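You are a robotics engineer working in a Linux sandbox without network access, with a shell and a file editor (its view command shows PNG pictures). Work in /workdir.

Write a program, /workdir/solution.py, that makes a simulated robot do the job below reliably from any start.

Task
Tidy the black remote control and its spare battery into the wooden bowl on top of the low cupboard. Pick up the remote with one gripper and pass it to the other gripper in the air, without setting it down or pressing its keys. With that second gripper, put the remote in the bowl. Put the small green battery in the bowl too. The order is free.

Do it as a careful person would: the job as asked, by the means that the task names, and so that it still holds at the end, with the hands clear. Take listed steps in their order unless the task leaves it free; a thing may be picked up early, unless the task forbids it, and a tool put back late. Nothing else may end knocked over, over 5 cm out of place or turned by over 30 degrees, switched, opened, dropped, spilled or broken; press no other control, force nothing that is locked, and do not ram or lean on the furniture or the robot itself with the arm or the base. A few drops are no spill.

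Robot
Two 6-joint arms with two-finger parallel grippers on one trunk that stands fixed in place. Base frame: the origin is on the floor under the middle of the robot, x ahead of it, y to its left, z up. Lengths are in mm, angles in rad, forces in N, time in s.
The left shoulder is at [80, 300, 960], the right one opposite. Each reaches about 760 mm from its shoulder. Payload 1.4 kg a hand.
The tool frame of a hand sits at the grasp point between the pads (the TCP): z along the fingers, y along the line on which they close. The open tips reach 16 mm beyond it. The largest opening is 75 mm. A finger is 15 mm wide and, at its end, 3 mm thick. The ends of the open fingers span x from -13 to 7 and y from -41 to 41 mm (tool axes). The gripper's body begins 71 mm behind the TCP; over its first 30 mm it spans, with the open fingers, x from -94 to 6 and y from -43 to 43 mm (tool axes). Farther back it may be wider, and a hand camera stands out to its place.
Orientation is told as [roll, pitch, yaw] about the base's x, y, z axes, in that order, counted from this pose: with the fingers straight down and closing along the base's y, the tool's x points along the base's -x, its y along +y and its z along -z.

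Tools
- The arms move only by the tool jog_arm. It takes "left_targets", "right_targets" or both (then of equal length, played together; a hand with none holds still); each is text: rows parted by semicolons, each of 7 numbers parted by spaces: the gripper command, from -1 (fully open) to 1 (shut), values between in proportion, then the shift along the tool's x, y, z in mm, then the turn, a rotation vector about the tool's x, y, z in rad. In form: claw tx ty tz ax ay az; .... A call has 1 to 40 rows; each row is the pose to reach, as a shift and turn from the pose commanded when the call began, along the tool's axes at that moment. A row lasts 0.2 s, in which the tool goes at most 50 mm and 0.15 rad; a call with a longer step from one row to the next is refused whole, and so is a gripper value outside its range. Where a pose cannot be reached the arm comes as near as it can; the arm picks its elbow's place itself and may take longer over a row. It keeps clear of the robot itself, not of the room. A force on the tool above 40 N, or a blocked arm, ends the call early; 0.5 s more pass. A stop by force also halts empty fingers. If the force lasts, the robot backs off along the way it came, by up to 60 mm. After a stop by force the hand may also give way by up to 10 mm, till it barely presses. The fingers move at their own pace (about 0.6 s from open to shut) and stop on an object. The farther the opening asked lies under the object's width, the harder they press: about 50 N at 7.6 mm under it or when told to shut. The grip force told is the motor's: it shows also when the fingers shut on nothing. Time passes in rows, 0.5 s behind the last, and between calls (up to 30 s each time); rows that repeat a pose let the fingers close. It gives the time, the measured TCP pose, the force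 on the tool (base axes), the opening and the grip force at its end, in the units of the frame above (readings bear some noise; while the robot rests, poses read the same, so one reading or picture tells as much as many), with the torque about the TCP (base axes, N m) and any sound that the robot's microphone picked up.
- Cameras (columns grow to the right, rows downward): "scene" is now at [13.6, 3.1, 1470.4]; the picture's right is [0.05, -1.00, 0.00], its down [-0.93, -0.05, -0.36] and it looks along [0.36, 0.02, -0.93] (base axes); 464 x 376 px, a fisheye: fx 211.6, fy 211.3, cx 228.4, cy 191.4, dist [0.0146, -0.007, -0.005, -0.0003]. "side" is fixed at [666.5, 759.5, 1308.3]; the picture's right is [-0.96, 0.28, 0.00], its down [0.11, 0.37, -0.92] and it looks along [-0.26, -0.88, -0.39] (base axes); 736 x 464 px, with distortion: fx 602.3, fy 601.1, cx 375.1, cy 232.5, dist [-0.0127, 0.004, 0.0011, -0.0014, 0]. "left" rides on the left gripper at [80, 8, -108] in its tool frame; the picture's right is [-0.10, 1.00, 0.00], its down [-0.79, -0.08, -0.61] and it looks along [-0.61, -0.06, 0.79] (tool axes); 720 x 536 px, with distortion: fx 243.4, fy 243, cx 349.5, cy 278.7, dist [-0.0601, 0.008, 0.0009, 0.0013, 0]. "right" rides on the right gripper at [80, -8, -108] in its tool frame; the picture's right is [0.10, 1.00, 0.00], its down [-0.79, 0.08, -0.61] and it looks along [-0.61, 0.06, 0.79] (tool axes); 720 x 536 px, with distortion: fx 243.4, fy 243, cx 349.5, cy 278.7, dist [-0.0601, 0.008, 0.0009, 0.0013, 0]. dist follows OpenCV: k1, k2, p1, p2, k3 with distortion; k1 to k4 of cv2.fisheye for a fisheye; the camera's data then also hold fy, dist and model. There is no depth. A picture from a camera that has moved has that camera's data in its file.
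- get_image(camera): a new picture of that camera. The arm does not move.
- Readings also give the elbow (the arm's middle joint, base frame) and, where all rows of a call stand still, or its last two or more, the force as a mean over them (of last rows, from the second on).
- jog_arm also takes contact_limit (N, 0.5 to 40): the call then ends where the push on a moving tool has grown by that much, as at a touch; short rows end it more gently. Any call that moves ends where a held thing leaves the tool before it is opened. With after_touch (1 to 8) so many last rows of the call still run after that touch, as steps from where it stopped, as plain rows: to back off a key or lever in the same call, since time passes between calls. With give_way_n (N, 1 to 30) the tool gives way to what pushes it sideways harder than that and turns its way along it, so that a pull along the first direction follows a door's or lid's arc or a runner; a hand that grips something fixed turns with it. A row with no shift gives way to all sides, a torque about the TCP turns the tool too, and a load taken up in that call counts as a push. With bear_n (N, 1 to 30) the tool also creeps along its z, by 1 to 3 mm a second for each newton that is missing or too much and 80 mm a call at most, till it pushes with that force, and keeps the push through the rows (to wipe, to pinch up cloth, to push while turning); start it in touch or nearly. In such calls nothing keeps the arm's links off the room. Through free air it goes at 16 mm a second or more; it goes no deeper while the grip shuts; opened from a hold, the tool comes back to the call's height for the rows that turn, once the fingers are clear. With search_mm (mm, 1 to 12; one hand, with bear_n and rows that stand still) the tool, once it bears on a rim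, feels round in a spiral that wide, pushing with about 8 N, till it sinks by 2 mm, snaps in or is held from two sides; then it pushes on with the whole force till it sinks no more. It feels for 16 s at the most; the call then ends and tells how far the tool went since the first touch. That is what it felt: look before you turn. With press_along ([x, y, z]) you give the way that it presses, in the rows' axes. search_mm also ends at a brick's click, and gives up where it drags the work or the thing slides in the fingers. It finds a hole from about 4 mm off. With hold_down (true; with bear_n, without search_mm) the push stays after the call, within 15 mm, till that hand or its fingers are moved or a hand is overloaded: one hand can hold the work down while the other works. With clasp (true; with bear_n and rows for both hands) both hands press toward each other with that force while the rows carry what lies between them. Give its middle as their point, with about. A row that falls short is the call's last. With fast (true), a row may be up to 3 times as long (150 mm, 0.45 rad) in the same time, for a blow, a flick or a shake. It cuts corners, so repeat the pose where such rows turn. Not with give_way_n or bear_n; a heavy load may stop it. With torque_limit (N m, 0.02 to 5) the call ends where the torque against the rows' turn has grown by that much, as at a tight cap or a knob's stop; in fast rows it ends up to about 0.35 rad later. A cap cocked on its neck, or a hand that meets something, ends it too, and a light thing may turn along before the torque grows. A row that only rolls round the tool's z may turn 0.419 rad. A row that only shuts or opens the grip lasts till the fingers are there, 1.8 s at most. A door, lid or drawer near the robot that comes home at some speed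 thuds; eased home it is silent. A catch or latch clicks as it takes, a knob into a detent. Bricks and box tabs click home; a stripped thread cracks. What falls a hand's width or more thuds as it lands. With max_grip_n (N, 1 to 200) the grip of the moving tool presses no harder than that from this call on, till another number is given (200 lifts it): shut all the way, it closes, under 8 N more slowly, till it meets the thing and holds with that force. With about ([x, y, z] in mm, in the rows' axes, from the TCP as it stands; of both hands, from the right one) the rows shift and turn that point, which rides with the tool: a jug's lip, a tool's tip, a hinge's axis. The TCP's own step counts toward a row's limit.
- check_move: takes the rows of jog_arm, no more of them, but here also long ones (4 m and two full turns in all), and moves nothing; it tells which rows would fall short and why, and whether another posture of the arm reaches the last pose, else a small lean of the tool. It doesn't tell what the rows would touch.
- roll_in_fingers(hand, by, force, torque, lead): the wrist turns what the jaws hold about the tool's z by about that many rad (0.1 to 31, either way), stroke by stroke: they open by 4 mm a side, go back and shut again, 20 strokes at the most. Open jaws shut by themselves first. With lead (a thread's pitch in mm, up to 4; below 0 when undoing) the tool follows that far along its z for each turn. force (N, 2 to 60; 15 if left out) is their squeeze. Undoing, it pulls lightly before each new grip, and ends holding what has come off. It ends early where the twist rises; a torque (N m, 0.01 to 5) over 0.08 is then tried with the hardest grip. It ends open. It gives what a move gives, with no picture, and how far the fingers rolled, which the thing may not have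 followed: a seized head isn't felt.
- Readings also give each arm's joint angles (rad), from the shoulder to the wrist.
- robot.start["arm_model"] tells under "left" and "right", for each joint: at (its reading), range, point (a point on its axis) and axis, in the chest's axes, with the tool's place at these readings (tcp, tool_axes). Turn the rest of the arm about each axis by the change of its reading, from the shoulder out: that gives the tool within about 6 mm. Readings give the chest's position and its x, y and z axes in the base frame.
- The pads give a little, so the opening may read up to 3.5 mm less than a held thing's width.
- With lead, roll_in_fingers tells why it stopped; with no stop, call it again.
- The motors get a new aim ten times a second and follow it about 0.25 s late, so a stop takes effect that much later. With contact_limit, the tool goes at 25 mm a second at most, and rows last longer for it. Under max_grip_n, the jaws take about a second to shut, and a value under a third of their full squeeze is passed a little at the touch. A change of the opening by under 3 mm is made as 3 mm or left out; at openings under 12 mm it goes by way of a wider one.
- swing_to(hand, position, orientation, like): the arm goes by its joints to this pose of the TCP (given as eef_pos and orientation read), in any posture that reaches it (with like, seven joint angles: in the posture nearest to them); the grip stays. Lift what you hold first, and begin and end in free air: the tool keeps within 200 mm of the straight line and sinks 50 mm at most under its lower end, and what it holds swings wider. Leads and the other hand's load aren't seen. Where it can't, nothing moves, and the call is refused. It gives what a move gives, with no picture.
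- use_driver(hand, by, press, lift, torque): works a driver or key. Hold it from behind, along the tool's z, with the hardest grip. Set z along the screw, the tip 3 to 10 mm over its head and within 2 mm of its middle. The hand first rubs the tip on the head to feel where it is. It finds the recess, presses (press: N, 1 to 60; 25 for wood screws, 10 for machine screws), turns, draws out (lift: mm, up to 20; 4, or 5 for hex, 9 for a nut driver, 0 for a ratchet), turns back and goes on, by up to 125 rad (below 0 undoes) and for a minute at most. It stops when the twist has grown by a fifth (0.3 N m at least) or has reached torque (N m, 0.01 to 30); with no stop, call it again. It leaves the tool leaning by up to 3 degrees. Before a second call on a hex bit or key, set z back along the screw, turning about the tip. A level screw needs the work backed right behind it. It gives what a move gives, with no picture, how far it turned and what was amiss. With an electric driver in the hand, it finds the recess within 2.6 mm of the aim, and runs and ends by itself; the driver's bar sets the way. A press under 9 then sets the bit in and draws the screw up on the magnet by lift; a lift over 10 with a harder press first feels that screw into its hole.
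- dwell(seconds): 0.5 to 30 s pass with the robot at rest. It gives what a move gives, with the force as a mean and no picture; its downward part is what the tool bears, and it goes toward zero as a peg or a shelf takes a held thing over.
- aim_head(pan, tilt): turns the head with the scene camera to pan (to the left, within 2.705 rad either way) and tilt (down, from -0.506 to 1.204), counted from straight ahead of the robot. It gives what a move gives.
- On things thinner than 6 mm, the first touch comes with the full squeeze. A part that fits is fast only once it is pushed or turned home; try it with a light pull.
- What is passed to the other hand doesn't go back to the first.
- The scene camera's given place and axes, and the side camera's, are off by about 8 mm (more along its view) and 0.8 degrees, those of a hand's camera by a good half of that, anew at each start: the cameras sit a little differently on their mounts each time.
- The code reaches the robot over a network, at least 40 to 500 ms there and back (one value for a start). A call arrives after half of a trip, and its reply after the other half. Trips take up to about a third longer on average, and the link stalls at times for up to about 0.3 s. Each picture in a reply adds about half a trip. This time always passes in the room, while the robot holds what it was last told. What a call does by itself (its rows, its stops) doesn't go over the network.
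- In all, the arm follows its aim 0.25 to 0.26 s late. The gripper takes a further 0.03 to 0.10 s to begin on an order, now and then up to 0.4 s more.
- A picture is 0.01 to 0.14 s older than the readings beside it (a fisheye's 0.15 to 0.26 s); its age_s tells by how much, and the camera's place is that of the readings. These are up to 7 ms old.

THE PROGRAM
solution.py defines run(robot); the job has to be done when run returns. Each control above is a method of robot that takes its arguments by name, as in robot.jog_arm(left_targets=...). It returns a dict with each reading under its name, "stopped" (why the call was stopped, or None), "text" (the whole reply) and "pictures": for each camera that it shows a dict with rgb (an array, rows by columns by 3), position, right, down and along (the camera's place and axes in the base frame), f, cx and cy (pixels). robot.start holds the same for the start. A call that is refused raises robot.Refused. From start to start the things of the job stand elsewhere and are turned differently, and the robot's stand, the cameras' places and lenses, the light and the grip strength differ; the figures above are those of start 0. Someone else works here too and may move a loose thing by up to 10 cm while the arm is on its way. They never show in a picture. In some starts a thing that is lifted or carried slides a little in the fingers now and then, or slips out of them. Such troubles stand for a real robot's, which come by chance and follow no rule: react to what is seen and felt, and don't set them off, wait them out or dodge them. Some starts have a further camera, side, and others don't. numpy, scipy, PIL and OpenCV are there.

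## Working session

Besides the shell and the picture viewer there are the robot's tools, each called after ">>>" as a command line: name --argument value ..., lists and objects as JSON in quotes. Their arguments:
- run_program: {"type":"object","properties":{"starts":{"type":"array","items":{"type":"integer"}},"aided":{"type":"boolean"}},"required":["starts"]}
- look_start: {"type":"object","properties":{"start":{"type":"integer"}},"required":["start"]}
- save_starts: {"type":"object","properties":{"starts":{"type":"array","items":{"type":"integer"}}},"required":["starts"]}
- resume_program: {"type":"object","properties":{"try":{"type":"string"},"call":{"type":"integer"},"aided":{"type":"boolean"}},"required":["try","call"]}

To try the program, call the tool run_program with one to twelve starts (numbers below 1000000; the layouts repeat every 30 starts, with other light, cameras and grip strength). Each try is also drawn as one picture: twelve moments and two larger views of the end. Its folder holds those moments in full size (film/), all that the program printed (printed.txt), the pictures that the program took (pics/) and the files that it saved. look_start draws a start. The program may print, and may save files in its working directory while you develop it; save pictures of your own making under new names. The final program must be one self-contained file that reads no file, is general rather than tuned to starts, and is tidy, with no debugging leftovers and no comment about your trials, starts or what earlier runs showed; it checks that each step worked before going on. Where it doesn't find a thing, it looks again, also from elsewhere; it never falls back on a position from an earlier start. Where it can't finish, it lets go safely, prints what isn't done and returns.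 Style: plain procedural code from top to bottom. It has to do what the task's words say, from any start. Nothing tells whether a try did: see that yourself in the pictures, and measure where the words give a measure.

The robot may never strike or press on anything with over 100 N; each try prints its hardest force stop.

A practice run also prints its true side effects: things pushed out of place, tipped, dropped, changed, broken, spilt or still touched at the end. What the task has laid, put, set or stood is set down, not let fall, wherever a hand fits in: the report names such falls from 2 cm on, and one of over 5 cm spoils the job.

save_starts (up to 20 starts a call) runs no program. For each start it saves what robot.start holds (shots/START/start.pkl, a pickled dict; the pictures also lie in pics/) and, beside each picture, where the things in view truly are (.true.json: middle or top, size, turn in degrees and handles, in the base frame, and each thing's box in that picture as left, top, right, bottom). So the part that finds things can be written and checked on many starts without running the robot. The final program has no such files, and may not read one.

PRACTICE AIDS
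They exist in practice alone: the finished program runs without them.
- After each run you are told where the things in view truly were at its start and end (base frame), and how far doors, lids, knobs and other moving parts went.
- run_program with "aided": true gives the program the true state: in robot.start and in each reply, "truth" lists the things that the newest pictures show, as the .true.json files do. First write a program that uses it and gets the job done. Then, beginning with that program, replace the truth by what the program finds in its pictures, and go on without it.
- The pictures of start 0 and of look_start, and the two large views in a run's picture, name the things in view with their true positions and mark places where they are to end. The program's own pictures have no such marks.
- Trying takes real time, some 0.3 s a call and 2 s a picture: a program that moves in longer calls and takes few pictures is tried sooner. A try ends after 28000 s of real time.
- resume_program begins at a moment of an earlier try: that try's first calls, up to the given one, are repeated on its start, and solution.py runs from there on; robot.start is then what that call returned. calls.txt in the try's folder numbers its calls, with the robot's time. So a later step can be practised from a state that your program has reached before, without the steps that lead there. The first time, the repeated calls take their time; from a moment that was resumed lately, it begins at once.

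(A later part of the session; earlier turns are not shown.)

```bash
cd /workdir; ls; ls runs | tail -20; wc -l src/*; grep -n -B12 -A4 STOPPED runs/017_start114/trace.txt | cut -c1-170 | head -120
```

```text
build.sh
dev
pics
runs
shots
solution.py
src
start0
015_start95
015_start96
015_start97
015_start98
016_start103
016_start106
016_start107
016_start110
016_start111
016_start113
016_start90
016_start95
017_start111
017_start112
017_start114
017_start115
017_start116
017_start117
017_start118
017_start119
  240 src/1_model.py
  165 src/2_motion.py
  247 src/3_vision.py
  198 src/4_plan.py
  338 src/5_task.py
 1188 total
55-#37 83s   measure remote (471 -234 802 y19 p-6.6 r2.5) found 1.00 true [448, -249, 809] y200 t0
56-#37 83s PICK right remote
57-#38 86s     open right 75 gap 75.0 force 0.1 z 1001
58-#39 88s     move right (370 -264 883 y25 p-42.7 r-9.2) err [-1.  -0.9  2.1] 0.3deg F [4.8 1.9 0.5] gap 75.0
59-#40 88s   measure remote (461 -242 814 y19 p2.9 r-0.3) found 0.76 true [448, -249, 809] y200 t0
60-#40 88s   measure remote (462 -240 820 y20 p-2.1 r0.5) found 0.90 true [448, -249, 809] y200 t0
61-#41 90s     open right 75 gap 75.0 force 0.1 z 883
62-#42 91s     move right (385 -270 865 y21 p-41.1 r-0.3) err [ 4.  -0.7  4.1] 1.2deg F [-3.8  1.2  0.2] gap 75.0
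63-#43 91s   measure remote (461 -245 810 y19 p3.6 r-0.0) found 0.78 true [448, -249, 809] y200 t0
64-#43 91s   measure remote (462 -242 820 y20 p-4.1 r0.7) found 0.94 true [448, -249, 809] y200 t0
65-#44 94s     move right (388 -268 828 y19 p-41.5 r1.2) err [-4.5 -0.6  1.8] 0.7deg F [-7.7  0.5 12.9] gap 74.7
66-#45 95s     move right (388 -268 826 y19 p-41.6 r0.8) err [-4.3 -0.1 11.3] 0.7deg F [-15.1   0.1  28.4] gap 74.4
67:#46 97s STOPPED stopped in row 1 (right hand): the force on the tool passed its limit at 40 N (the readings are from after the stop); the commanded pose is now the mea
68-#46 97s PRINT Setback: stopped in row 1 (right hand): the force on the tool passed its limit at 40 N (the readings are from after the stop); the commanded pose is now 
69-#46 97s RECOVER
70-#47 98s     move left (307 400 990 y20 p-8.3 r0.0) err [-0.7 -0.2 -0.9] 0.1deg F [-0.4 -0.5 -1.4] gap 75.0
71-#48 99s     open right 84 gap 74.4 force 0.0 z 830
--
76-#54 108s FETCH right remote
77-#55 110s     open right 75 gap 74.7 force 0.1 z 990
78-#56 113s     move right (398 -291 1000 y43 p-9.9 r0.0) err [-0.8  1.2  0.4] 0.1deg F [-3.2 -1.1 -1.5] gap 74.7
79-#57 113s   measure remote (469 -232 804 y19 p-6.4 r-16.6) found 0.99 true [449, -249, 809] y200 t0
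80-#57 113s   measure remote (469 -232 805 y19 p-6.3 r-16.6) found 0.99 true [449, -249, 809] y200 t0
81-#57 113s PICK right remote
82-#58 115s     open right 75 gap 74.7 force 0.1 z 1000
83-#59 118s     move right (366 -254 877 y32 p-42.4 r-22.2) err [-1.3 -0.4 -0.3] 0.3deg F [3.  2.  0.8] gap 74.7
84-#60 118s   measure remote (463 -237 820 y20 p-2.8 r1.7) found 0.90 true [449, -249, 809] y200 t0
85-#61 120s     open right 75 gap 74.7 force 0.0 z 877
86-#62 121s     move right (381 -267 860 y19 p-40.8 r1.9) err [-0.4 -0.9 -0. ] 0.3deg F [-3.2  1.5  0.5] gap 74.7
87-#63 121s   measure remote (463 -241 822 y20 p-5.9 r0.9) found 1.00 true [449, -249, 809] y200 t0
88:#64 124s STOPPED stopped in row 3 (right hand): the force on the tool passed its limit at 40 N (the readings are from after the stop); the commanded pose is now the me
89-#64 124s PRINT Setback: stopped in row 3 (right hand): the force on the tool passed its limit at 40 N (the readings are from after the stop); the commanded pose is now
90-#64 124s RECOVER
91-#65 125s     move left (307 400 991 y20 p-8.4 r-0.0) err [-0. -0. -1.] 0.0deg F [-0.2  0.  -1. ] gap 75.0
92-#66 128s     move right (389 -267 981 y19 p-43.1 r1.5) err [-0.4 -0.3  0.8] 0.2deg F [ 1.8  1.5 -2.4] gap 74.7
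--
99-#74 138s   measure remote (465 -236 808 y18 p-4.2 r16.5) found 0.99 true [449, -249, 809] y200 t0
100-#74 138s   measure remote (466 -236 806 y19 p-4.4 r15.8) found 1.00 true [449, -249, 809] y200 t0
101-#74 138s PICK right remote
102-#75 141s     open right 75 gap 74.7 force 0.1 z 1002
103-#76 144s     move right (370 -279 882 y6 p-40.4 r20.8) err [-2.2  0.8 -0.1] 0.3deg F [ 3.8 -0.2  0. ] gap 74.7
104-#77 144s   measure remote (461 -248 812 y19 p4.3 r-0.3) found 0.82 true [449, -249, 809] y200 t0
105-#77 144s   measure remote (462 -246 819 y20 p-1.5 r0.1) found 0.92 true [449, -249, 809] y200 t0
106-#78 146s     open right 75 gap 74.7 force 0.1 z 882
107-#79 147s     move right (378 -275 859 y20 p-39.4 r0.0) err [-2.5  0.3 -1.6] 0.2deg F [-2.4 -0.7  0.1] gap 74.7
108-#80 147s   measure remote (463 -240 821 y20 p-4.1 r0.2) found 0.95 true [449, -249, 809] y200 t0
109-#81 150s     move right (387 -267 828 y19 p-40.9 r0.8) err [-6.2 -0.9  1.2] 1.3deg F [-8.1 -2.8 14.7] gap 74.4
110-#82 151s     move right (386 -267 824 y19 p-40.8 r0.9) err [-7.2 -1.5  9.4] 1.4deg F [-17.1  -3.1  29.3] gap 74.4
111:#83 152s STOPPED stopped in row 1 (right hand): the force on the tool passed its limit at 50 N (the readings are from after the stop); the commanded pose is now the m
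112-#83 152s PRINT Setback: stopped in row 1 (right hand): the force on the tool passed its limit at 50 N (the readings are from after the stop); the commanded pose is no
113-#83 152s RECOVER
114-#84 154s     move left (308 400 991 y20 p-8.4 r-0.0) err [-0.1  0.  -1. ] 0.1deg F [-1.  -0.8 -1.1] gap 75.0
115-#85 155s     open right 84 gap 75.0 force 0.1 z 831
--
124-#94 170s   measure remote (465 -232 807 y18 p-4.8 r-11.8) found 1.00 true [451, -248, 809] y199 t0
125-#94 170s PICK right remote
126-#95 172s     open right 75 gap 75.0 force 0.0 z 1001
127-#96 175s     move right (364 -257 882 y28 p-41.5 r-15.5) err [-0.4  0.4 -0.2] 0.4deg F [4.1 0.  0.5] gap 75.0
128-#97 175s   measure remote (465 -236 812 y20 p4.3 r0.8) found 0.77 true [451, -248, 809] y199 t0
129-#97 175s   measure remote (466 -236 820 y19 p-2.0 r0.7) found 0.90 true [451, -248, 809] y199 t0
130-#98 177s     open right 75 gap 75.0 force 0.1 z 882
131-#99 179s     move right (388 -265 862 y19 p-40.5 r0.5) err [3.1 0.  1.7] 0.7deg F [-3.9  0.7  0.9] gap 75.0
132-#100 179s   measure remote (465 -243 811 y18 p3.1 r-0.2) found 0.79 true [451, -248, 809] y199 t0
133-#100 179s   measure remote (465 -240 821 y20 p-4.2 r1.0) found 0.94 true [451, -248, 809] y199 t0
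134-#101 181s     move right (393 -266 829 y19 p-41.7 r1.0) err [-2.9 -0.8  2. ] 0.6deg F [-5.4  0.8  9.5] gap 74.7
135-#102 183s     move right (393 -266 827 y19 p-42.2 r1.0) err [-2.8 -0.6 11.8] 0.7deg F [-17.4   1.1  24.2] gap 74.4
136:#103 184s STOPPED stopped in row 1 (right hand): the force on the tool passed its limit at 48 N (the readings are from after the stop); the commanded pose is now the 
137-#103 184s PRINT Setback: stopped in row 1 (right hand): the force on the tool passed its limit at 48 N (the readings are from after the stop); the commanded pose is n
138-#103 184s RECOVER
139-#104 185s     move left (308 400 992 y20 p-8.5 r-0.0) err [-0.2 -0.1 -0.9] 0.0deg F [-1.9 -0.3 -1.2] gap 75.0
140-#105 186s     open right 76 gap 74.7 force 0.1 z 830
```

```bash
cd /workdir; cat src/1_model.py src/2_motion.py
```

```text
"""Tidy the remote control and its spare battery into the wooden bowl.

The battery goes in first. Then the hand far from the bowl picks up the remote by one end
and passes it to the other hand, which lays it in the bowl. The head camera finds the things
roughly; every grip and every setting down is aimed with the camera of the hand that does it.

Lengths are in mm. A pose is a 4 x 4 matrix. A thing's x runs along its length, its z is up.
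"""
from functools import lru_cache
from itertools import combinations, product
from types import SimpleNamespace

import cv2
import numpy as np
from scipy.ndimage import distance_transform_edt, map_coordinates
from scipy.optimize import least_squares, minimize
from scipy.spatial import ConvexHull, cKDTree
from scipy.spatial.transform import Rotation

DEG = np.pi / 180
HANDS = ("left", "right")
GIVER, TAKER = "right", "left"
MOST_STEPS, MOST_SETBACKS = 50, 10

# The cupboard and the things.
TOP = 800.0
AREA = (250.0, 880.0, -520.0, 760.0)
LOOKOUTS = (("left", 450, 380), ("left", 640, 330), ("left", 600, 60), ("left", 430, 80),
            ("right", 430, -260), ("right", 620, -260), ("right", 600, -50))
LENGTH = {"remote": 180.0, "battery": 50.0}
WIDTH = {"remote": 48.0, "battery": 14.0}
HEIGHT = {"remote": 18.0, "battery": 14.0}
REST_Z = {"remote": TOP + 9, "battery": TOP + 7, "bowl": TOP + 110}
IN_BOWL_Z = {"remote": -29.0, "battery": -93.0}
# The bowl's profile as radius and height; its origin is the middle of the rim.
BOWL_OUTSIDE = np.array([(50, -110), (52, -100), (70, -85), (87, -65), (101, -40), (108, -12), (109, -2)], float)
BOWL_INSIDE = np.array([(0, -99), (33, -98), (50, -91), (65, -79), (81, -61), (94, -39), (101, -12), (102, 0)], float)

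# The arms: shoulder, links, joint limits and the lag that friction leaves in each joint.
SIDE = {"left": 1.0, "right": -1.0}
SHOULDER = {hand: np.array([60.0, 300.0 * SIDE[hand], 960.0]) for hand in HANDS}
SHOULDER_OUT, UPPER_ARM, FOREARM, ELBOW_KINK, WRIST = 20.0, 264.0, 252.24, 0.2402, 74.0
WRIST_TO_TCP = np.array([44.0, 0.0, 166.3])
JOINT_LOW = np.array([-2.58, -1.53, 0.04, -1.53, 0.04, -2.05])
JOINT_HIGH = np.array([3.01, 2.05, 3.05, 1.53, 3.10, 2.05])
FRICTION_LAG = np.array([0.004, 0.011, 0.010, 0.007, 0.005, 0.006])
OPEN = 75.0
PINCH = np.array([1.0, 0.0, 10.0])
HOVER_HIGH, HOVER_FAR, HOVER_NEAR = 135.0, 80.0, 38.0
RELEASE, PRESS = 15.0, 8.0


class Setback(Exception):
    """A step did not work; the job goes on from a fresh look."""


# ---------------------------------------------------------------- geometry

def turn(x=0.0, y=0.0, z=0.0):
    return Rotation.from_rotvec([x, y, z]).as_matrix()


def turn_of(rotation):
    return Rotation.from_matrix(rotation).as_rotvec()


def pose_of(position=(0, 0, 0), rotation=np.eye(3)):
    pose = np.eye(4)
    pose[:3, :3], pose[:3, 3] = rotation, position
    return pose


def inverse(pose):
    return pose_of(-pose[:3, :3].T @ pose[:3, 3], pose[:3, :3].T)


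def placed(pose, points):
    return np.asarray(points, float) @ pose[:3, :3].T + pose[:3, 3]


def shifted(pose, by):
    return pose_of(pose[:3, 3] + by, pose[:3, :3])


def turned(pose, rotation, about):
    return pose_of(about + rotation @ (pose[:3, 3] - about), rotation @ pose[:3, :3])


def apart(a, b):
    """The distance and the angle between two poses."""
    return np.linalg.norm(a[:3, 3] - b[:3, 3]), np.linalg.norm(turn_of(a[:3, :3].T @ b[:3, :3]))


def unit(vectors):
    return vectors / np.linalg.norm(vectors, axis=-1, keepdims=True)


def drooped(tool, thing, angle):
    """A held thing's pose after it has sagged that far about the fingers' pinch."""
    pinch, axis = placed(tool, PINCH), tool[:3, 1]
    down = np.sign(np.cross([0, 0, 1], thing[:3, 3] - pinch) @ axis)
    return turned(thing, turn(*(down * angle * axis)), pinch)


def attitude(yaw=0.0, tilt=0.0, roll=0.0):
    """Tool axes with the fingers down; tilt swings them towards the yaw direction, camera low."""
    return turn(z=yaw) @ turn(x=roll) @ turn(y=-tilt) @ np.diag([-1.0, 1.0, -1.0])


def box(xs, ys, zs):
    return np.array(list(product(xs, ys, zs)), float)


def ring(radius, count):
    angles = np.arange(count) * 2 * np.pi / count
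    return radius * np.c_[np.cos(angles), np.sin(angles)]


def filled(parts, spacing):
    """Points spread through convex parts that are given by their corners."""
    points = np.vstack([np.linspace(a, b, 2 + int(np.linalg.norm(b - a) / spacing))
                        for part in parts for a, b in combinations(part, 2)])
    points = np.vstack([*parts, points])
    return points[np.unique(np.round(points / spacing), axis=0, return_index=True)[1]]


CORNERS = {
    "remote": np.vstack([box((-90, 90), (-20, 20), (-6, 6)), box((-86, 86), (-24, 24), (-6, 6)),
                         box((-86, 86), (-21, 21), (-9, 9))]),
    "battery": np.array([(x, y, z) for x in (-24.3, 24.3) for y, z in ring(6.9, 16)]),
    "bowl": np.array([(x, y, z) for radius, z in BOWL_OUTSIDE for x, y in ring(radius, 48)]),
}
BODY = {name: filled([box((-LENGTH[name] / 2, LENGTH[name] / 2), (-WIDTH[name] / 2, WIDTH[name] / 2),
                          (-HEIGHT[name] / 2, HEIGHT[name] / 2))], 10) for name in LENGTH}


def hand_parts(gap):
    """The fingers, their heels, the body and the wrist as convex parts, in the tool's axes."""
    parts = []
    for side in (-1, 1):
        inner, tip, outer = side * gap / 2, side * (gap / 2 + 3), side * (gap / 2 + 22)
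        parts.append(np.vstack([box((-3, 8), (inner, tip), (15,)), box((-57, 8), (inner, outer), (-48, -70))]))
        parts.append(box((-95, -57), (inner, outer), (-56, -70)))
    return parts + [box((-94, 8), (-43, 43), (-66, -101)), box((-74, -14), (-29, 29), (-101, -200))]


@lru_cache(maxsize=None)
def hand_cloud(gap):
    camera = [box((79, 100), (-17, 17), (-110, -130)), box((-14, 80), (0,), (-120,))]
    return filled(hand_parts(gap) + camera, 12)


def bowl_distances(profile, hollow):
    """A table, by radius and height, of the distance to the bowl from within it or from outside."""
    radius, height = np.meshgrid(np.arange(300.0), np.arange(-150.0, 200.0), indexing="ij")
    within = radius < np.interp(height, profile[:, 1], profile[:, 0])
    free = (within if hollow else ~within) | (height > 0)
    return distance_transform_edt(free) - distance_transform_edt(~free)


BOWL_DISTANCE = {True: bowl_distances(BOWL_INSIDE, True), False: bowl_distances(BOWL_OUTSIDE, False)}


def bowl_clearance(points, middle, hollow=False):
    offset = points - middle
    place = [np.hypot(offset[..., 0], offset[..., 1]), offset[..., 2] + 150]
    return map_coordinates(BOWL_DISTANCE[hollow], place, order=1, mode="nearest").min(axis=-1)


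def thing_clearance(points, name, pose):
    half = np.array([LENGTH[name], WIDTH[name], HEIGHT[name] + 6]) / 2
    beyond = np.abs(placed(inverse(pose), points)) - half
    return (np.linalg.norm(np.maximum(beyond, 0), axis=1) + np.minimum(beyond.max(axis=1), 0)).min()


# ---------------------------------------------------------------- kinematics

def tool_at(hand, joints):
    swing, shoulder, elbow, pitch, yaw, roll = joints
    plane = turn(z=-SIDE[hand] * swing)
    bend, down = shoulder + elbow - ELBOW_KINK, shoulder + elbow + pitch - np.pi / 2
    out = SHOULDER_OUT + UPPER_ARM * np.sin(shoulder) + FOREARM * np.sin(bend) + WRIST * np.cos(down)
    up = UPPER_ARM * np.cos(shoulder) + FOREARM * np.cos(bend) - WRIST * np.sin(down)
    axes = (plane @ turn(y=down) @ turn(z=SIDE[hand] * (yaw - np.pi / 2)) @ turn(y=np.pi / 2)
            @ turn(z=-SIDE[hand] * roll))
    return pose_of(SHOULDER[hand] + plane @ [out, 0, up] + axes @ WRIST_TO_TCP, axes)


def joints_for(hand, tool):
    """The joint angles for a tool pose, and the arm's spare length in mm (negative: too short)."""
    wrist = tool[:3, 3] - tool[:3, :3] @ WRIST_TO_TCP - SHOULDER[hand]
    swing = np.arctan2(wrist[1], wrist[0])
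    x, _, z = (turn(z=-swing) @ tool[:3, :3]).T
    down = np.arctan2(-z[2], z[0])
    level = np.array([-np.sin(down), 0, -np.cos(down)])
    roll = np.arctan2(level @ np.cross(x, z), level @ x)
    out = np.hypot(wrist[0], wrist[1]) - SHOULDER_OUT - WRIST * np.cos(down)
    up = wrist[2] + WRIST * np.sin(down)
    span = np.hypot(out, up)
    bend = np.arccos(np.clip((span ** 2 - UPPER_ARM ** 2 - FOREARM ** 2) / (2 * UPPER_ARM * FOREARM), -1, 1))
    shoulder = np.arctan2(out, up) - np.arctan2(FOREARM * np.sin(bend), UPPER_ARM + FOREARM * np.cos(bend))
    elbow = bend + ELBOW_KINK
    joints = np.array([-SIDE[hand] * swing, shoulder, elbow, down + np.pi / 2 - shoulder - elbow,
                       np.pi / 2 + SIDE[hand] * np.arcsin(np.clip(z[1], -1, 1)), -SIDE[hand] * roll])
    return joints, UPPER_ARM + FOREARM - span


def spare_reach(hand, tool):
    """Roughly how many mm a pose lies within what the arm's length and its joints allow."""
    joints, spare_length = joints_for(hand, tool)
    return min(spare_length, 130 * (joints - JOINT_LOW).min(), 130 * (JOINT_HIGH - joints).min())


def within_limits(joints):
    return np.clip(joints, JOINT_LOW + 0.015, JOINT_HIGH - 0.015)


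def outward(hand, position):
    return unit((position - SHOULDER[hand]) * [1, 1, 0])


def bearing(hand, position):
    x, y, _ = outward(hand, position)
    return np.arctan2(y, x)


def raised(hand, tool, rise):
    """The pose that much higher, tipped outwards and then drawn in as far as the reach demands."""
    tool = shifted(tool, [0, 0, rise])
    out = outward(hand, tool[:3, 3])
    for _ in range(60):
        joints, spare_length = joints_for(hand, tool)
        if spare_length >= 7 and joints[3] < JOINT_HIGH[3] - 0.05:
            break
        if tool[:3, 2] @ out < 0.5:
            tool = turned(tool, turn(*(1.5 * DEG * np.cross(out, [0, 0, 1]))), tool[:3, 3])
        else:
            tool = shifted(tool, -5 * out)
    return tool_at(hand, within_limits(joints))


# ---------------------------------------------------------------- moving

def other(hand):
    return "left" if hand == "right" else "right"


def read_tool(rig, hand):
    rotation = Rotation.from_euler("xyz", rig.now[hand + "_orientation"]).as_matrix() @ attitude()
    return pose_of(rig.now[hand + "_eef_pos"], rotation)


def read_joints(rig, hand):
    return np.delete(np.array(rig.now[hand + "_joint angles"], float), 2)


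def read_gap(rig, hand):
    return float(rig.now[hand + "_finger_gap"])


def play(rig, hand, tools):
    """Send tool poses as rows. A call that ends early is a setback."""
    claw = 1 - 2 * rig.opening[hand] / OPEN
    for first in range(0, len(tools), 40):
        batch = tools[first:first + 40]
        steps = [inverse(rig.command[hand]) @ tool for tool in batch]
        rows = "; ".join(" ".join(f"{value:.4f}" for value in (claw, *step[:3, 3], *turn_of(step[:3, :3])))
                         for step in steps)
        rig.now = rig.robot.jog_arm(**{hand + "_targets": rows})
        rig.command[hand] = batch[-1]
        if rig.now["stopped"] or "out of reach" in rig.now["text"]:
            rig.command[hand] = read_tool(rig, hand)
            rig.adrift.add(hand)
            raise Setback(rig.now["stopped"] or f"the {hand} arm fell short")


def set_opening(rig, hand, opening):
    rig.opening[hand] = float(np.clip(opening, 0, OPEN))
    play(rig, hand, [rig.command[hand]])


def pin_command(rig, hand):
    """Make the commanded pose known again, by an absolute move to where the hand is."""
    tool = read_tool(rig, hand)
    orientation = Rotation.from_matrix(tool[:3, :3] @ attitude()).as_euler("xyz")
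    try:
        rig.now = rig.robot.swing_to(hand=hand, position=tool[:3, 3].tolist(), orientation=orientation.tolist())
    except rig.robot.Refused:
        return
    rig.command[hand] = tool
    rig.adrift.discard(hand)


def shares(distance, angle, step):
    """Even fractions of a way, each at most step mm long or a turn to match."""
    count = int(max(distance, angle * 270) / step) + 1
    return np.arange(1, count + 1) / count


def straight(a, b, step):
    """Poses on the straight line from a to b, without a itself."""
    swing = turn_of(b[:3, :3] @ a[:3, :3].T)
    return [pose_of(a[:3, 3] + (b[:3, 3] - a[:3, 3]) * share, turn(*(swing * share)) @ a[:3, :3])
            for share in shares(*apart(a, b), step)]


def joint_path(hand, stops, step):
    """Joint angles from stop to stop, the tool going at most about step mm from one to the next."""
    path = []
    for a, b in zip(stops, stops[1:]):
        tools = [tool_at(hand, a + (b - a) * share) for share in np.linspace(0, 1, 5)]
        distance, angle = np.max([apart(p, q) for p, q in zip(tools, tools[1:])], axis=0) * 4
        path += [a + (b - a) * share for share in shares(distance, angle, step)]
    return path


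def move(rig, hand, *tools, step=20.0):
    """Move through the poses; each joint's command leads by what its friction holds back."""
    stops = [read_joints(rig, hand)] + [joints_for(hand, tool)[0] for tool in tools]
    lead = joints_for(hand, rig.command[hand])[0] - stops[0]
    if hand in rig.adrift:
        stops[0], lead = stops[0] + lead, np.zeros(6)
    rows = []
    for a, b in zip(stops, stops[1:]):
        way = np.sign(b - a) * (np.abs(b - a) > 0.002)
        lead = way * np.clip(way * lead, FRICTION_LAG, 2 * FRICTION_LAG)
        rows += [tool_at(hand, within_limits(joints + lead)) for joints in joint_path(hand, [a, b], step)]
    play(rig, hand, straight(rig.command[hand], rows[0], 36) + rows[1:])


def slide(rig, hand, tool, step=15.0):
    move(rig, hand, *straight(read_tool(rig, hand), tool, step), step=1.2 * step)


def load_cloud(rig, hand):
    """Points of the hand and of what it holds, also as that may sag, in the tool's axes."""
    tool, cloud = read_tool(rig, hand), hand_cloud(5 * round(read_gap(rig, hand) / 5))
    for angle in (0, 10 * DEG) if rig.held[hand] else ():
        load = inverse(tool) @ drooped(tool, tool @ rig.in_hand[hand], angle)
        cloud = np.vstack([cloud, placed(load, BODY[rig.held[hand]])])
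    return cloud


def clear_of_things(rig, points, ignore=None):
    """How far the points stay from the robot's stand and from the things on the top."""
    clearance = np.maximum(points[:, 0] - 160, points[:, 2] - 930).min()
    for name, pose in rig.seen.items():
        if name != ignore:
            clearance = min(clearance, bowl_clearance(points, pose[:3, 3]) if name == "bowl"
                            else thing_clearance(points, name, pose))
    return clearance


def lifted_clear(rig, hand, tool, height):
    """The pose raised until the hand and its load are wholly above that height."""
    cloud, high = load_cloud(rig, hand), tool
    for rise in range(5, 250, 10):
        if placed(high, cloud)[:, 2].min() >= height:
            break
        high = raised(hand, tool, rise)
    return high


def travel(rig, hand, goal):
    """Go to a pose in free air: directly if that way is clear, else over the top of things."""
    if hand in rig.adrift:
        pin_command(rig, hand)
    here, cloud = read_tool(rig, hand), load_cloud(rig, hand)
    other_hand = cKDTree(placed(read_tool(rig, other(hand)), load_cloud(rig, other(hand))))

    def clearance(tool):
        points = placed(tool, cloud)
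        return min(points[:, 2].min() - TOP, clear_of_things(rig, points), other_hand.query(points)[0].min() - 15)

    def margin(route):
        """How much more room there is than is wanted; close to a tight end, less is wanted."""
        stops = [joints_for(hand, tool)[0] for tool in (here, *route)]
        return min(clearance(tool) - min(30, *(room + 0.15 * apart(tool, end)[0] for end, room in ends))
                   for tool in (tool_at(hand, joints) for joints in joint_path(hand, stops, 15)))

    ends = [(end, clearance(end)) for end in (here, goal)]
    routes = [[goal]]
    for height in (TOP + 60, TOP + 140, TOP + 180):
        up, down = lifted_clear(rig, hand, here, height), lifted_clear(rig, hand, goal, height)
        routes += [[up, goal], [down, goal], [up, down, goal]]
    routes.append([up, parking(hand), down, goal])
    route = next((route for route in routes if margin(route) > -5), None) or max(routes, key=margin)
    move(rig, hand, *route, step=22.0 if rig.held[hand] else 32.0)
    if apart(read_tool(rig, hand), goal)[0] > 30:
        raise Setback(f"the {hand} hand has not got where it was sent")


def lift(rig, hand, rise):
    here = read_tool(rig, hand)
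    move(rig, hand, *(raised(hand, here, rise * share) for share in shares(rise, 0, 18)))


def parking(hand):
    return pose_of([310, 400 * SIDE[hand], 990], attitude(20 * DEG * SIDE[hand], 8 * DEG))


def park(rig, hand):
    if apart(read_tool(rig, hand), parking(hand))[0] > 25:
        travel(rig, hand, parking(hand))
```

```bash
cd /workdir; cat src/3_vision.py src/4_plan.py
```

```text
# ---------------------------------------------------------------- seeing

def stated_camera(picture):
    return pose_of(picture["position"], np.array([picture["right"], picture["down"], picture["along"]]).T)


def pixels(picture, points):
    """Where points in the camera's axes show in its picture, and whether they do."""
    x, y, z = np.moveaxis(points, -1, 0)
    k, off_axis = picture["dist"], np.hypot(x, y) + 1e-9
    angle = np.arctan2(off_axis, z)
    if picture["model"] == "fisheye":
        scale = angle * (1 + sum(k[i] * angle ** (2 * i + 2) for i in range(4))) / off_axis
        u, v = x * scale, y * scale
    else:
        depth = np.maximum(z, 0.35 * off_axis)
        x, y = x / depth, y / depth
        r2 = x * x + y * y
        scale = 1 + k[0] * r2 + k[1] * r2 ** 2 + k[4] * r2 ** 3
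        u = x * scale + 2 * k[2] * x * y + k[3] * (r2 + 2 * x * x)
        v = y * scale + k[2] * (r2 + 2 * y * y) + 2 * k[3] * x * y
    u, v = u * picture["f"] + picture["cx"], v * picture["fy"] + picture["cy"]
    rows, columns = picture["rgb"].shape[:2]
    return np.stack([u, v], axis=-1), (angle < 66 * DEG) & (u > 2) & (v > 2) & (u < columns - 3) & (v < rows - 3)


def sample(image, at):
    return map_coordinates(image, [at[..., 1], at[..., 0]], order=1, mode="nearest")


def channels(picture):
    return cv2.split(cv2.GaussianBlur(picture["rgb"].astype(np.float32), (0, 0), 0.7))


def brightness(picture):
    return cv2.GaussianBlur(np.sqrt(picture["rgb"][..., 0].astype(np.float32)), (0, 0), 0.7)


def warmth(picture):
    """High on wood, whether lit or shaded, and low on the battery's green and white."""
    red, green, blue = channels(picture)
    over_blue, over_green = (red - blue) / (red + blue + 20), (red - green) / (red + green + 20)
    return 10 * np.clip(np.minimum(over_blue, 0.2 + 2 * over_green), 0.03, 0.4)


def yellowness(picture):
    """High on wood, even on the dark bowl, and low on the remote, even where that gleams."""
    _, green, blue = channels(picture)
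    return 1.6 * np.sqrt(np.maximum(green - blue, 0) + 4)


def paleness(picture):
    """Low on the bowl's dark wood, and high on whatever is brighter or greyer."""
    return np.maximum(brightness(picture), 15.2 - 1.6 * warmth(picture))


def nudged(pose, change):
    return pose @ pose_of(change[:3], turn(*change[3:]))


def fit_outline(picture, field, hidden, pose, outline, spread, trials):
    """Fit a body's pose in the camera's axes so that its outline lies on steps up in the field.

    outline(pose) gives points on the outline, and beside each a point just outside the body.
    spread is how far each of the six coordinates is expected to be off; trials are changes
    to try first. Gives the pose and the share of the visible outline that was found.
    """
    def drawn(at, points, beside):
        edge, shown = pixels(picture, placed(at, points))
        return edge, unit(pixels(picture, placed(at, beside))[0] - edge + 1e-9), shown & (sample(hidden, edge) < 0.5)

    def contrast(change):
        edge, normal, shown = drawn(nudged(pose, change), *first)
        step = np.clip(sample(field, edge + 3 * normal) - sample(field, edge - 3 * normal), -1, 2.5)
        return np.where(shown, step, 0.8).mean() - 0.01 * np.sum((change / spread) ** 2)

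    first = outline(pose)
    change = max(trials, key=contrast)
    for reach in (7, 5, 3, 2):
        points, beside = outline(nudged(pose, change))
        edge, normal, shown = drawn(nudged(pose, change), points, beside)
        if shown.sum() < 12:
            return pose, 0.0
        offsets = np.arange(-reach - 1, reach + 1.1, 0.5)
        across = edge[:, None] + offsets[:, None] * normal[:, None]
        profile = sample(field, across)
        steps = (profile[:, 4:] - profile[:, :-4]) * (sample(hidden, across[:, 2:-2]) < 0.5)
        peak = np.maximum(steps - 0.7 * steps.max(axis=1, keepdims=True), 0) + 1e-9
        target = edge + normal * (peak @ offsets[2:-2] / peak.sum(axis=1))[:, None]
        weight = shown * np.clip(steps.max(axis=1) / 1.2, 0, 1)

        def misses(change):
            return np.sum((pixels(picture, placed(nudged(pose, change), points))[0] - target) * normal, axis=1)

        change = least_squares(lambda c: np.r_[weight * misses(c) / 1.2, c / spread], change,
                               x_scale=spread, loss="soft_l1").x
    matched = (weight > 0.4) & (np.abs(misses(change)) < 1.6)
    return nudged(pose, change), matched.sum() / max(shown.sum(), 0.45 * len(shown))


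def shifts(xs, ys, zs=(0,), yaws=(0,), pitches=(0,)):
    return [np.array([x, y, z, 0, pitch * DEG, yaw * DEG]) for x, y, z, yaw, pitch in product(xs, ys, zs, yaws, pitches)]


def finger_outline(_):
    points, beside = [], []
    for side in (-1, 1):
        tip, kink, shoulder = np.array([(8.0, 39.2, 12.3), (8.3, 43.7, -14.4), (8.5, 58.5, -50)]) * [1, side, 1]
        back = np.array([(-6.4, 36.7, 10), (-35.5, 38.2, -23)]) * [1, side, 1]
        for a, b, count, away in ((tip, kink, 6, side), (kink, shoulder, 10, side), (*back, 10, -side)):
            along = a + np.linspace(0.1, 0.9, count)[:, None] * (b - a)
            points += list(along)
            beside += list(along + [0, 0.5 * away, 0])
        points += [tip - [0, 0.8 * side, 0]] * 2
        beside += [tip - [0, 0.8 * side, -0.5]] * 2
    return np.array(points), np.array(beside)


def thing_outline(name):
    corners = CORNERS[name]

    def outline(pose):
        eye = inverse(pose)[:3, 3]
        ahead = unit(corners.mean(axis=0) - eye)
        sideways = np.linalg.svd(ahead[None])[2][1:]
        flat = (corners - eye) @ sideways.T / np.maximum((corners - eye) @ ahead, 1)[:, None]
        loop = corners[ConvexHull(flat).vertices]
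        loop = np.vstack([loop, loop[:1]])
        seen_length = np.linalg.norm(np.diff(unit(loop - eye), axis=0), axis=1)
        stations = np.r_[0, np.cumsum(seen_length)]
        at = (np.arange(100) + 0.5) / 100 * stations[-1]
        points = np.array([np.interp(at, stations, coordinate) for coordinate in loop.T]).T
        normal = unit(np.cross(np.diff(loop, axis=0)[np.searchsorted(stations, at) - 1], points - eye))
        return points, points - 0.5 * normal * np.sign(normal @ ahead)[:, None]

    return outline


def calibrate(rig, hand, picture):
    """Find how the hand's camera sits on its mount from its picture of the open fingers."""
    grid = np.arange(-12, 12.1, 2)
    tool, found = fit_outline(picture, brightness(picture), np.zeros(picture["rgb"].shape[:2]),
                              inverse(stated_camera(picture)) @ read_tool(rig, hand), finger_outline,
                              np.array([6, 6, 6, 0.3 * DEG, 0.3 * DEG, 0.3 * DEG]), shifts(grid, grid, grid))
    if found > rig.mount_quality[hand]:
        rig.mount[hand], rig.mount_quality[hand] = inverse(tool), found


def look(rig, camera):
    """A new picture with its camera's pose, and a mask of what the hands cover in it."""
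    picture = rig.robot.get_image(camera=camera)["pictures"][camera]
    if camera in HANDS and rig.mount_quality[camera] < 0.85 and read_gap(rig, camera) > OPEN - 1:
        calibrate(rig, camera, picture)
    pose = read_tool(rig, camera) @ rig.mount[camera] if camera in HANDS else stated_camera(picture)
    view = SimpleNamespace(picture=picture, pose=pose, hidden=np.zeros(picture["rgb"].shape[:2], np.float32))
    for hand in HANDS:
        for part in hand_parts(read_gap(rig, hand)):
            hide(view, placed(read_tool(rig, hand), part), 4 if hand == camera else 6)
    return view


def hide(view, corners, margin):
    at, shown = pixels(view.picture, placed(inverse(view.pose), corners))
    if shown.any():
        hull = cv2.convexHull(at.round().astype(np.int32))
        cv2.fillConvexPoly(view.hidden, hull, 1)
        cv2.polylines(view.hidden, [hull], True, 1, 2 * margin)


def top_view(view, height, cell):
    """The picture laid on a level plane: each cell's place, and what kind of surface shows there."""
    x, y = np.meshgrid(np.arange(*AREA[:2], cell), np.arange(*AREA[2:], cell), indexing="ij")
    places = np.stack([x, y, np.full_like(x, height)], axis=-1)
    at, shown = pixels(view.picture, placed(inverse(view.pose), places))
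    shown &= (sample(view.hidden, at) < 0.5) & (unit(places - view.pose[:3, 3])[..., 2] < -0.2)
    rgb = cv2.GaussianBlur(view.picture["rgb"].astype(np.float32), (0, 0), 0.6)
    colours = np.array([sample(rgb[..., channel], at) + 8 for channel in range(3)])
    red, green, blue = colours
    orange = shown & (red > 1.3 * blue) & (green > 0.62 * red) & (green < 0.95 * red) & (green > 1.1 * blue)
    wood = np.percentile(colours[:, orange], 70, axis=1) if orange.sum() > 100 else np.array([180.0, 140.0, 90.0])
    red, green, blue = colours / wood[:, None, None]
    dark = shown & (red < 0.55) & (green < 0.55)
    beside_black = cv2.dilate((dark & (blue > 1.4 * red)).astype(np.uint8), stencil(cell, 30, 30, None).astype(np.uint8))
    return SimpleNamespace(
        places=places, shown=shown, cell=cell,
        wood=orange & (red > 0.7),
        bowl=orange & (red < 0.72),
        remote=dark & (beside_black > 0),
        battery=shown & (green > 1.25 * red) & (blue < 1.25 * green) & (green > 0.25))


def stencil(cell, length, width, yaw):
    """A mask for a rectangle at that yaw, or for a disc if there is no yaw."""
    half = int(np.hypot(length, width) / 2 / cell) + 1
    x, y = np.mgrid[-half:half + 1, -half:half + 1] * cell
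    if yaw is None:
        return (np.hypot(x, y) <= length / 2).astype(np.float32)
    along, across = x * np.cos(yaw) + y * np.sin(yaw), y * np.cos(yaw) - x * np.sin(yaw)
    return ((np.abs(along) <= length / 2) & (np.abs(across) <= width / 2)).astype(np.float32)


def spot(view, name, near=None, within=np.inf):
    """A rough pose of the thing where it rests on the top, or None."""
    flat = top_view(view, REST_Z[name], 2.0 if name == "battery" else 4.0)
    match = getattr(flat, name).astype(np.float32)
    length, width, border = {"remote": (180, 48, 50), "battery": (34, 14, 40), "bowl": (215, 215, 130)}[name]
    layers = np.dstack([match, flat.shown, (flat.wood | flat.bowl if name == "battery" else flat.wood)])
    allowed = np.linalg.norm(flat.places[..., :2] - (0 if near is None else near[:2]), axis=-1) <= within
    best = (0.45, None)
    for yaw in [None] if name == "bowl" else np.arange(0, 180, 10) * DEG:
        inner, outer = stencil(flat.cell, length, width, yaw), stencil(flat.cell, length + border, width + border, yaw)
        core, whole = (cv2.filter2D(layers, -1, mask, borderType=cv2.BORDER_CONSTANT) for mask in (inner, outer))
        rim = whole - core
        filled_in = core[..., 0] / np.maximum(core[..., 1], 0.55 * inner.sum())
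        around = rim / np.maximum(rim[..., 1:2], 0.4 * (outer.sum() - inner.sum()))
        score = allowed * (filled_in * np.minimum(1, 0.3 + 1.2 * around[..., 2]) - 0.8 * around[..., 0])
        cell = np.unravel_index(score.argmax(), score.shape)
        if score[cell] > best[0]:
            best = (score[cell], pose_of(flat.places[cell], turn(z=yaw or 0.0)))
    return best[1]


def measure(view, name, field, guess, spread, trials):
    """The thing's pose fitted to its outline, and the share of the outline that was found."""
    spread = np.array(spread, float) * [1, 1, 1, DEG, DEG, DEG]
    pose, found = fit_outline(view.picture, field(view.picture), view.hidden, inverse(view.pose) @ guess,
                              thing_outline(name), spread, trials)
    return view.pose @ pose, found


def locate(view, name, before=None, by_hand=False):
    """The pose of a thing that rests on the top, or None. A hand's camera may be out of level."""
    height, lean = (2, 3) if by_hand else (1, 0.1)
    spread, trials = {
        "remote": ((25, 25, height, lean, lean, 10), shifts(range(-16, 17, 4), range(-8, 9, 2), yaws=(-6, -3, 0, 3, 6))),
        "battery": ((20, 20, 0.7, 0.1, 0.1, 15), shifts(range(-12, 13, 3), range(-4, 5, 1), yaws=(-8, -4, 0, 4, 8))),
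        "bowl": ((30, 30, height, lean, lean, 0.1), shifts(range(-24, 25, 3), range(-24, 25, 3),
                                                          (-12, -6, 0, 6, 12) if by_hand else (0,))),
    }[name]
    guesses = [spot(view, name) if before is None else spot(view, name, before[:3, 3], 160), before]
    field = {"remote": brightness, "battery": warmth, "bowl": paleness}[name]
    fits = [measure(view, name, field, guess, spread, trials) for guess in guesses if guess is not None]
    pose, found = max(fits, key=lambda fit: fit[1], default=(None, 0.0))
    if found < (0.4 if name == "bowl" else 0.7 if before is None else 0.5) or pose[2, 2] < np.cos(18 * DEG):
        return None
    return pose @ pose_of(rotation=turn(z=np.pi)) if before is not None and pose[:3, 0] @ before[:3, 0] < 0 else pose

# ---------------------------------------------------------------- planning

def lack(value, wanted):
    """A cost for falling short of what is wanted."""
    return max(wanted - value, 0.0) ** 2


def cheapest(cost, starts, steps):
    """The parameters of the lowest cost, searched from the most promising starts."""
    starts = sorted((np.array(start, float) for start in starts), key=cost)[:3]
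    fits = [minimize(cost, start, method="Nelder-Mead",
                     options={"initial_simplex": np.vstack([start, start + np.diag(steps)]), "maxfev": 400})
            for start in starts]
    return min(fits, key=lambda fit: fit.fun).x


def hover(tool, distance):
    """The pose from which the hand comes in: partly back along its fingers, partly up."""
    return shifted(tool, distance * unit(np.array([0, 0, 1.0]) - tool[:3, 2]))


def grip_on(name, along, yaw, tilt, roll=0):
    """The tool's pose in a thing's axes, that far behind its middle, the tips level with its underside."""
    heading = turn(z=yaw * DEG)[:, 0]
    axes = attitude(yaw * DEG, tilt * DEG, roll * DEG)
    position = -along * heading - axes @ PINCH
    position[2] = -HEIGHT[name] / 2 - (box((-3, 8), (-WIDTH[name] / 2, WIDTH[name] / 2), (15,)) @ axes[2]).min()
    return pose_of(position, axes)


def grip_options(name, to_pass):
    """Ways to take a lying thing, each with its cost. A remote to be passed is taken close to one end."""
    if name == "battery":
        return [(grip_on(name, 0, side + skew, tilt, roll), (skew / 18) ** 2 + (tilt / 35) ** 2 + (roll / 16) ** 2)
                for side, skew, tilt, roll in product((0, 180), (-30, -15, 0, 15, 30), range(-15, 46, 10), range(-30, 31, 6))
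                if abs(roll) < 25 or tilt < 30]
    along, tilts, best = (68, (34, 38, 42, 46), 37) if to_pass else (53, (5, 15, 25, 35), 22)
    return [(grip_on(name, along, side, tilt, roll), ((tilt - best) / 10) ** 2 + (roll / 5) ** 2)
            for side, tilt, roll in product((0, 180), tilts, (-9, -5, 0, 5, 9))]


def opening_for(name, grip):
    """How far the fingers open to come down round a thing; less if they lean sideways."""
    along, _, up = np.abs(grip[:3, 1])
    return OPEN if name == "remote" else WIDTH[name] + 30 * along + max(26 - 30 * up, 13)


def squared_up(grip):
    """A thing's pose in the tool's axes once the shut fingers have turned it square to them."""
    in_hand = inverse(grip)
    along = unit(in_hand[:3, 0] * [1, 0, 1])
    across = np.array([0, np.sign(in_hand[1, 1]), 0])
    return pose_of(in_hand[:3, 3], np.column_stack([along, across, np.cross(along, across)]))


def sight(rig, hand, tool, name):
    """By how much the lines from the hand's camera to a lying thing's ends pass the bowl."""
    ends = placed(rig.seen[name], box((-LENGTH[name] / 2, LENGTH[name] / 2), (0,), (0,)))
    lines = np.linspace(ends, (tool @ rig.mount[hand])[:3, 3], 30)
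    return bowl_clearance(lines.reshape(-1, 3), rig.seen["bowl"][:3, 3])


def overhead(hand, place, swing=0):
    """A high pose from which the hand's camera shows a place and what stands round it."""
    yaw = bearing(hand, place) + swing * DEG
    x, y, _ = place - 70 * turn(z=yaw)[:, 0]
    return raised(hand, pose_of([x, y, 1000], attitude(yaw, 10 * DEG)), 0)


def plan_overview(rig, hand, name, place):
    """A pose over a place from which the bowl does not hide the thing; another one after each setback."""
    tools = [overhead(hand, place, swing) for swing in (0, 35, -35, 70, -70, 100, -100)]
    sights = [sight(rig, hand, tool, name) for tool in tools]
    clear = [tool for tool, passes in zip(tools, sights) if passes >= min(max(sights), 20)]
    return clear[rig.setbacks % len(clear)]


def plan_grip(rig, hand, name):
    """The cost of the best grip that is in reach, in sight and clear of the other things; and that grip or None."""
    best = (np.inf, None)
    for grip, cost in sorted(grip_options(name, hand == GIVER), key=lambda option: option[1]):
        tool = rig.seen[name] @ grip
        if cost >= best[0]:
            break
        reach = min(spare_reach(hand, tool), spare_reach(hand, hover(tool, HOVER_FAR)) + 4)
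        if reach < 5:
            continue
        cloud = hand_cloud(5 * round(opening_for(name, grip) / 5))
        room = min(clear_of_things(rig, placed(hover(tool, distance), cloud), name) for distance in (0, HOVER_FAR / 2))
        view = min(sight(rig, hand, hover(tool, distance), name) for distance in (HOVER_NEAR, HOVER_HIGH))
        cost += lack(reach, 25) / 80 + lack(room, 35) / 100 + lack(view, 20) / 60
        if room > 8 and view > 0 and cost < best[0]:
            best = (cost, grip)
    return best


def plan_in_bowl(rig, hand, name):
    """The tool's pose for laying what it holds in the bowl, or None; and the height left to fall."""
    middle, grip = rig.seen["bowl"][:3, 3], inverse(rig.in_hand[hand])
    cloud = hand_cloud(5 * round(read_gap(rig, hand) / 5) + RELEASE)
    tips, rest = cloud[cloud[:, 2] > -8], cloud[cloud[:, 2] <= -8]
    corners = box((-LENGTH[name] / 2, LENGTH[name] / 2), (-WIDTH[name] / 2, WIDTH[name] / 2), (-HEIGHT[name] / 2, HEIGHT[name] / 2))

    def tool_for(x, y, z, yaw, slope, roll):
        return pose_of(middle + [x, y, z], turn(z=yaw * DEG) @ turn(y=slope * DEG) @ turn(x=roll * DEG)) @ grip

    def margins(tool):
        load = placed(tool @ rig.in_hand[hand], corners)
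        return SimpleNamespace(
            reach=min(spare_reach(hand, tool), spare_reach(hand, shifted(tool, [0, 0, 55]))),
            rest=bowl_clearance(placed(tool, rest), middle, True), tips=bowl_clearance(placed(tool, tips), middle, True),
            ends=bowl_clearance(load.reshape(2, 4, 3), middle, True),
            top=load[:, 2].max() - middle[2])

    def cost(values):
        x, y, z, _, slope, roll = values
        margin = margins(tool_for(*values))
        common = (lack(margin.reach, 20) / 15 + lack(margin.rest, 18) / 10 + lack(margin.tips, 2)
                  + lack(min(margin.ends), 0) + 8 * lack(min(margin.reach, margin.rest), 7))
        if name == "battery":
            return common + ((z - depth) / 5) ** 2 + (x * x + y * y) / 400 + (slope / 25) ** 2 + (roll / 25) ** 2
        return (common + np.sum(margin.ends ** 2) + (x * x + y * y) / 60 + lack(-margin.top, 12) / 10
                + (slope / 10) ** 2 + (roll / 5) ** 2)

    depth, leans = IN_BOWL_Z[name], (-30, -15, 0, 15, 30) if name == "battery" else (0,)
    starts = [(0, 0, depth + 4, yaw, slope, roll) for yaw, slope, roll in product(range(0, 360, 20), leans, leans)]
    tool = tool_for(*cheapest(cost, starts, (12, 12, 5, 20, 8, 8)))
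    margin = margins(tool)
    fall = (tool @ rig.in_hand[hand])[2, 3] - middle[2] - depth
    return (tool, fall) if margin.reach > 3 and margin.rest > 3 and fall < 35 else (None, np.inf)


def taking_grip(rig, remote):
    """The second hand's grip on the end of the remote that the first hand leaves free."""
    given = inverse(remote) @ read_tool(rig, GIVER)
    return shifted(grip_on("remote", 53, 180 * (given[0, 3] < 0), 25), [0, 0, -6])


def plan_meeting(rig):
    """The remote's pose for the pass: low, over the bare top, and in easy reach of both hands."""
    given = inverse(rig.in_hand[GIVER])
    taken = taking_grip(rig, read_tool(rig, GIVER) @ rig.in_hand[GIVER])
    cloud = np.vstack([placed(given, hand_cloud(OPEN)), placed(taken, hand_cloud(OPEN)), BODY["remote"]])
    well_on_top = min(rig.seen["bowl"][0, 3] - 45, 440)

    def remote_at(x, y, z, yaw):
        return pose_of([x, y, z], turn(z=yaw * DEG))

    def cost(values):
        remote = remote_at(*values)
        reach = min(spare_reach(hand, hover(remote @ grip, distance))
                    for hand, grip in ((GIVER, given), (TAKER, taken)) for distance in (0, HOVER_FAR))
        body, points = placed(remote, BODY["remote"]), placed(remote, cloud)
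        beside_bowl = np.linalg.norm((body - rig.seen["bowl"][:3, 3])[:, :2], axis=1).min() - BOWL_OUTSIDE[-1, 0]
        return (lack(reach, 30) / 20 + lack(clear_of_things(rig, points), 65) / 30
                + lack(beside_bowl, 35) / 60 + lack(body[:, 0].min(), well_on_top) / 60
                + lack(points[:, 2].min(), TOP + 55) / 20 + ((values[2] - TOP - 70) / 40) ** 2)

    starts = product((470,), range(-180, 181, 60), (TOP + 80,), range(0, 360, 30))
    return remote_at(*cheapest(cost, starts, (20, 30, 20, 15)))


def plan_set_down(rig, hand):
    """The tool's pose for laying its load on the top, in both hands' reach and pointing away from the edge."""
    name, grip = rig.held[hand], inverse(rig.in_hand[hand])

    def load_at(x, y, yaw):
        return pose_of([x, y, REST_Z[name]], turn(z=yaw * DEG))

    def cost(values):
        load = load_at(*values)
        fetched = load @ grip_on(name, 0, 180 * (load[0, 0] < 0), 20)
        reach = min(spare_reach(hand, hover(load @ grip, HOVER_FAR)), spare_reach(hand, load @ grip),
                    spare_reach(other(hand), hover(fetched, HOVER_FAR)))
        points = [placed(load, BODY[name]), placed(load @ grip, hand_cloud(OPEN)), placed(fetched, hand_cloud(OPEN))]
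        return (lack(reach, 25) / 20 + lack(clear_of_things(rig, np.vstack(points)), 40) / 30
                + lack(values[0], 490) / 150 + 20 * load[1, 0] ** 2)

    return load_at(*cheapest(cost, product((480,), range(-120, 121, 40), range(0, 360, 30)), (20, 30, 20))) @ grip


def plan_hook(rig, hand, name):
    """A pose of the shut fingers behind a thing, to draw it nearer from; or None."""
    pose = rig.seen[name]
    out = outward(hand, pose[:3, 3])
    along, across, _ = np.abs(out @ pose[:3, :3]) + 1e-6
    best = (np.inf, None)
    for end, lean, spin in product((-58, 58) if name == "remote" else (0,), (15, 25, 35, 45), (-75, -40, 0, 40, 75)):
        behind = min((LENGTH[name] / 2 - abs(end)) / along, WIDTH[name] / 2 / across) + 12 + HEIGHT[name] * lean / 60
        axes = attitude(bearing(hand, pose[:3, 3]), lean * DEG) @ turn(z=spin * DEG)
        tip = placed(pose, [end, 0, 7 - HEIGHT[name] / 2]) + behind * out
        tool = pose_of(tip - 15 * axes[:, 2], axes)
        reach = spare_reach(hand, shifted(tool, [0, 0, HOVER_NEAR]))
        cost = lack(reach, 20) / 20 + (lean / 20) ** 2 + (spin / 40) ** 2
        if reach > 3 and cost < best[0] and clear_of_things(rig, placed(tool, hand_cloud(0)), name) > 12:
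            best = (cost, tool)
    return best[1]
```

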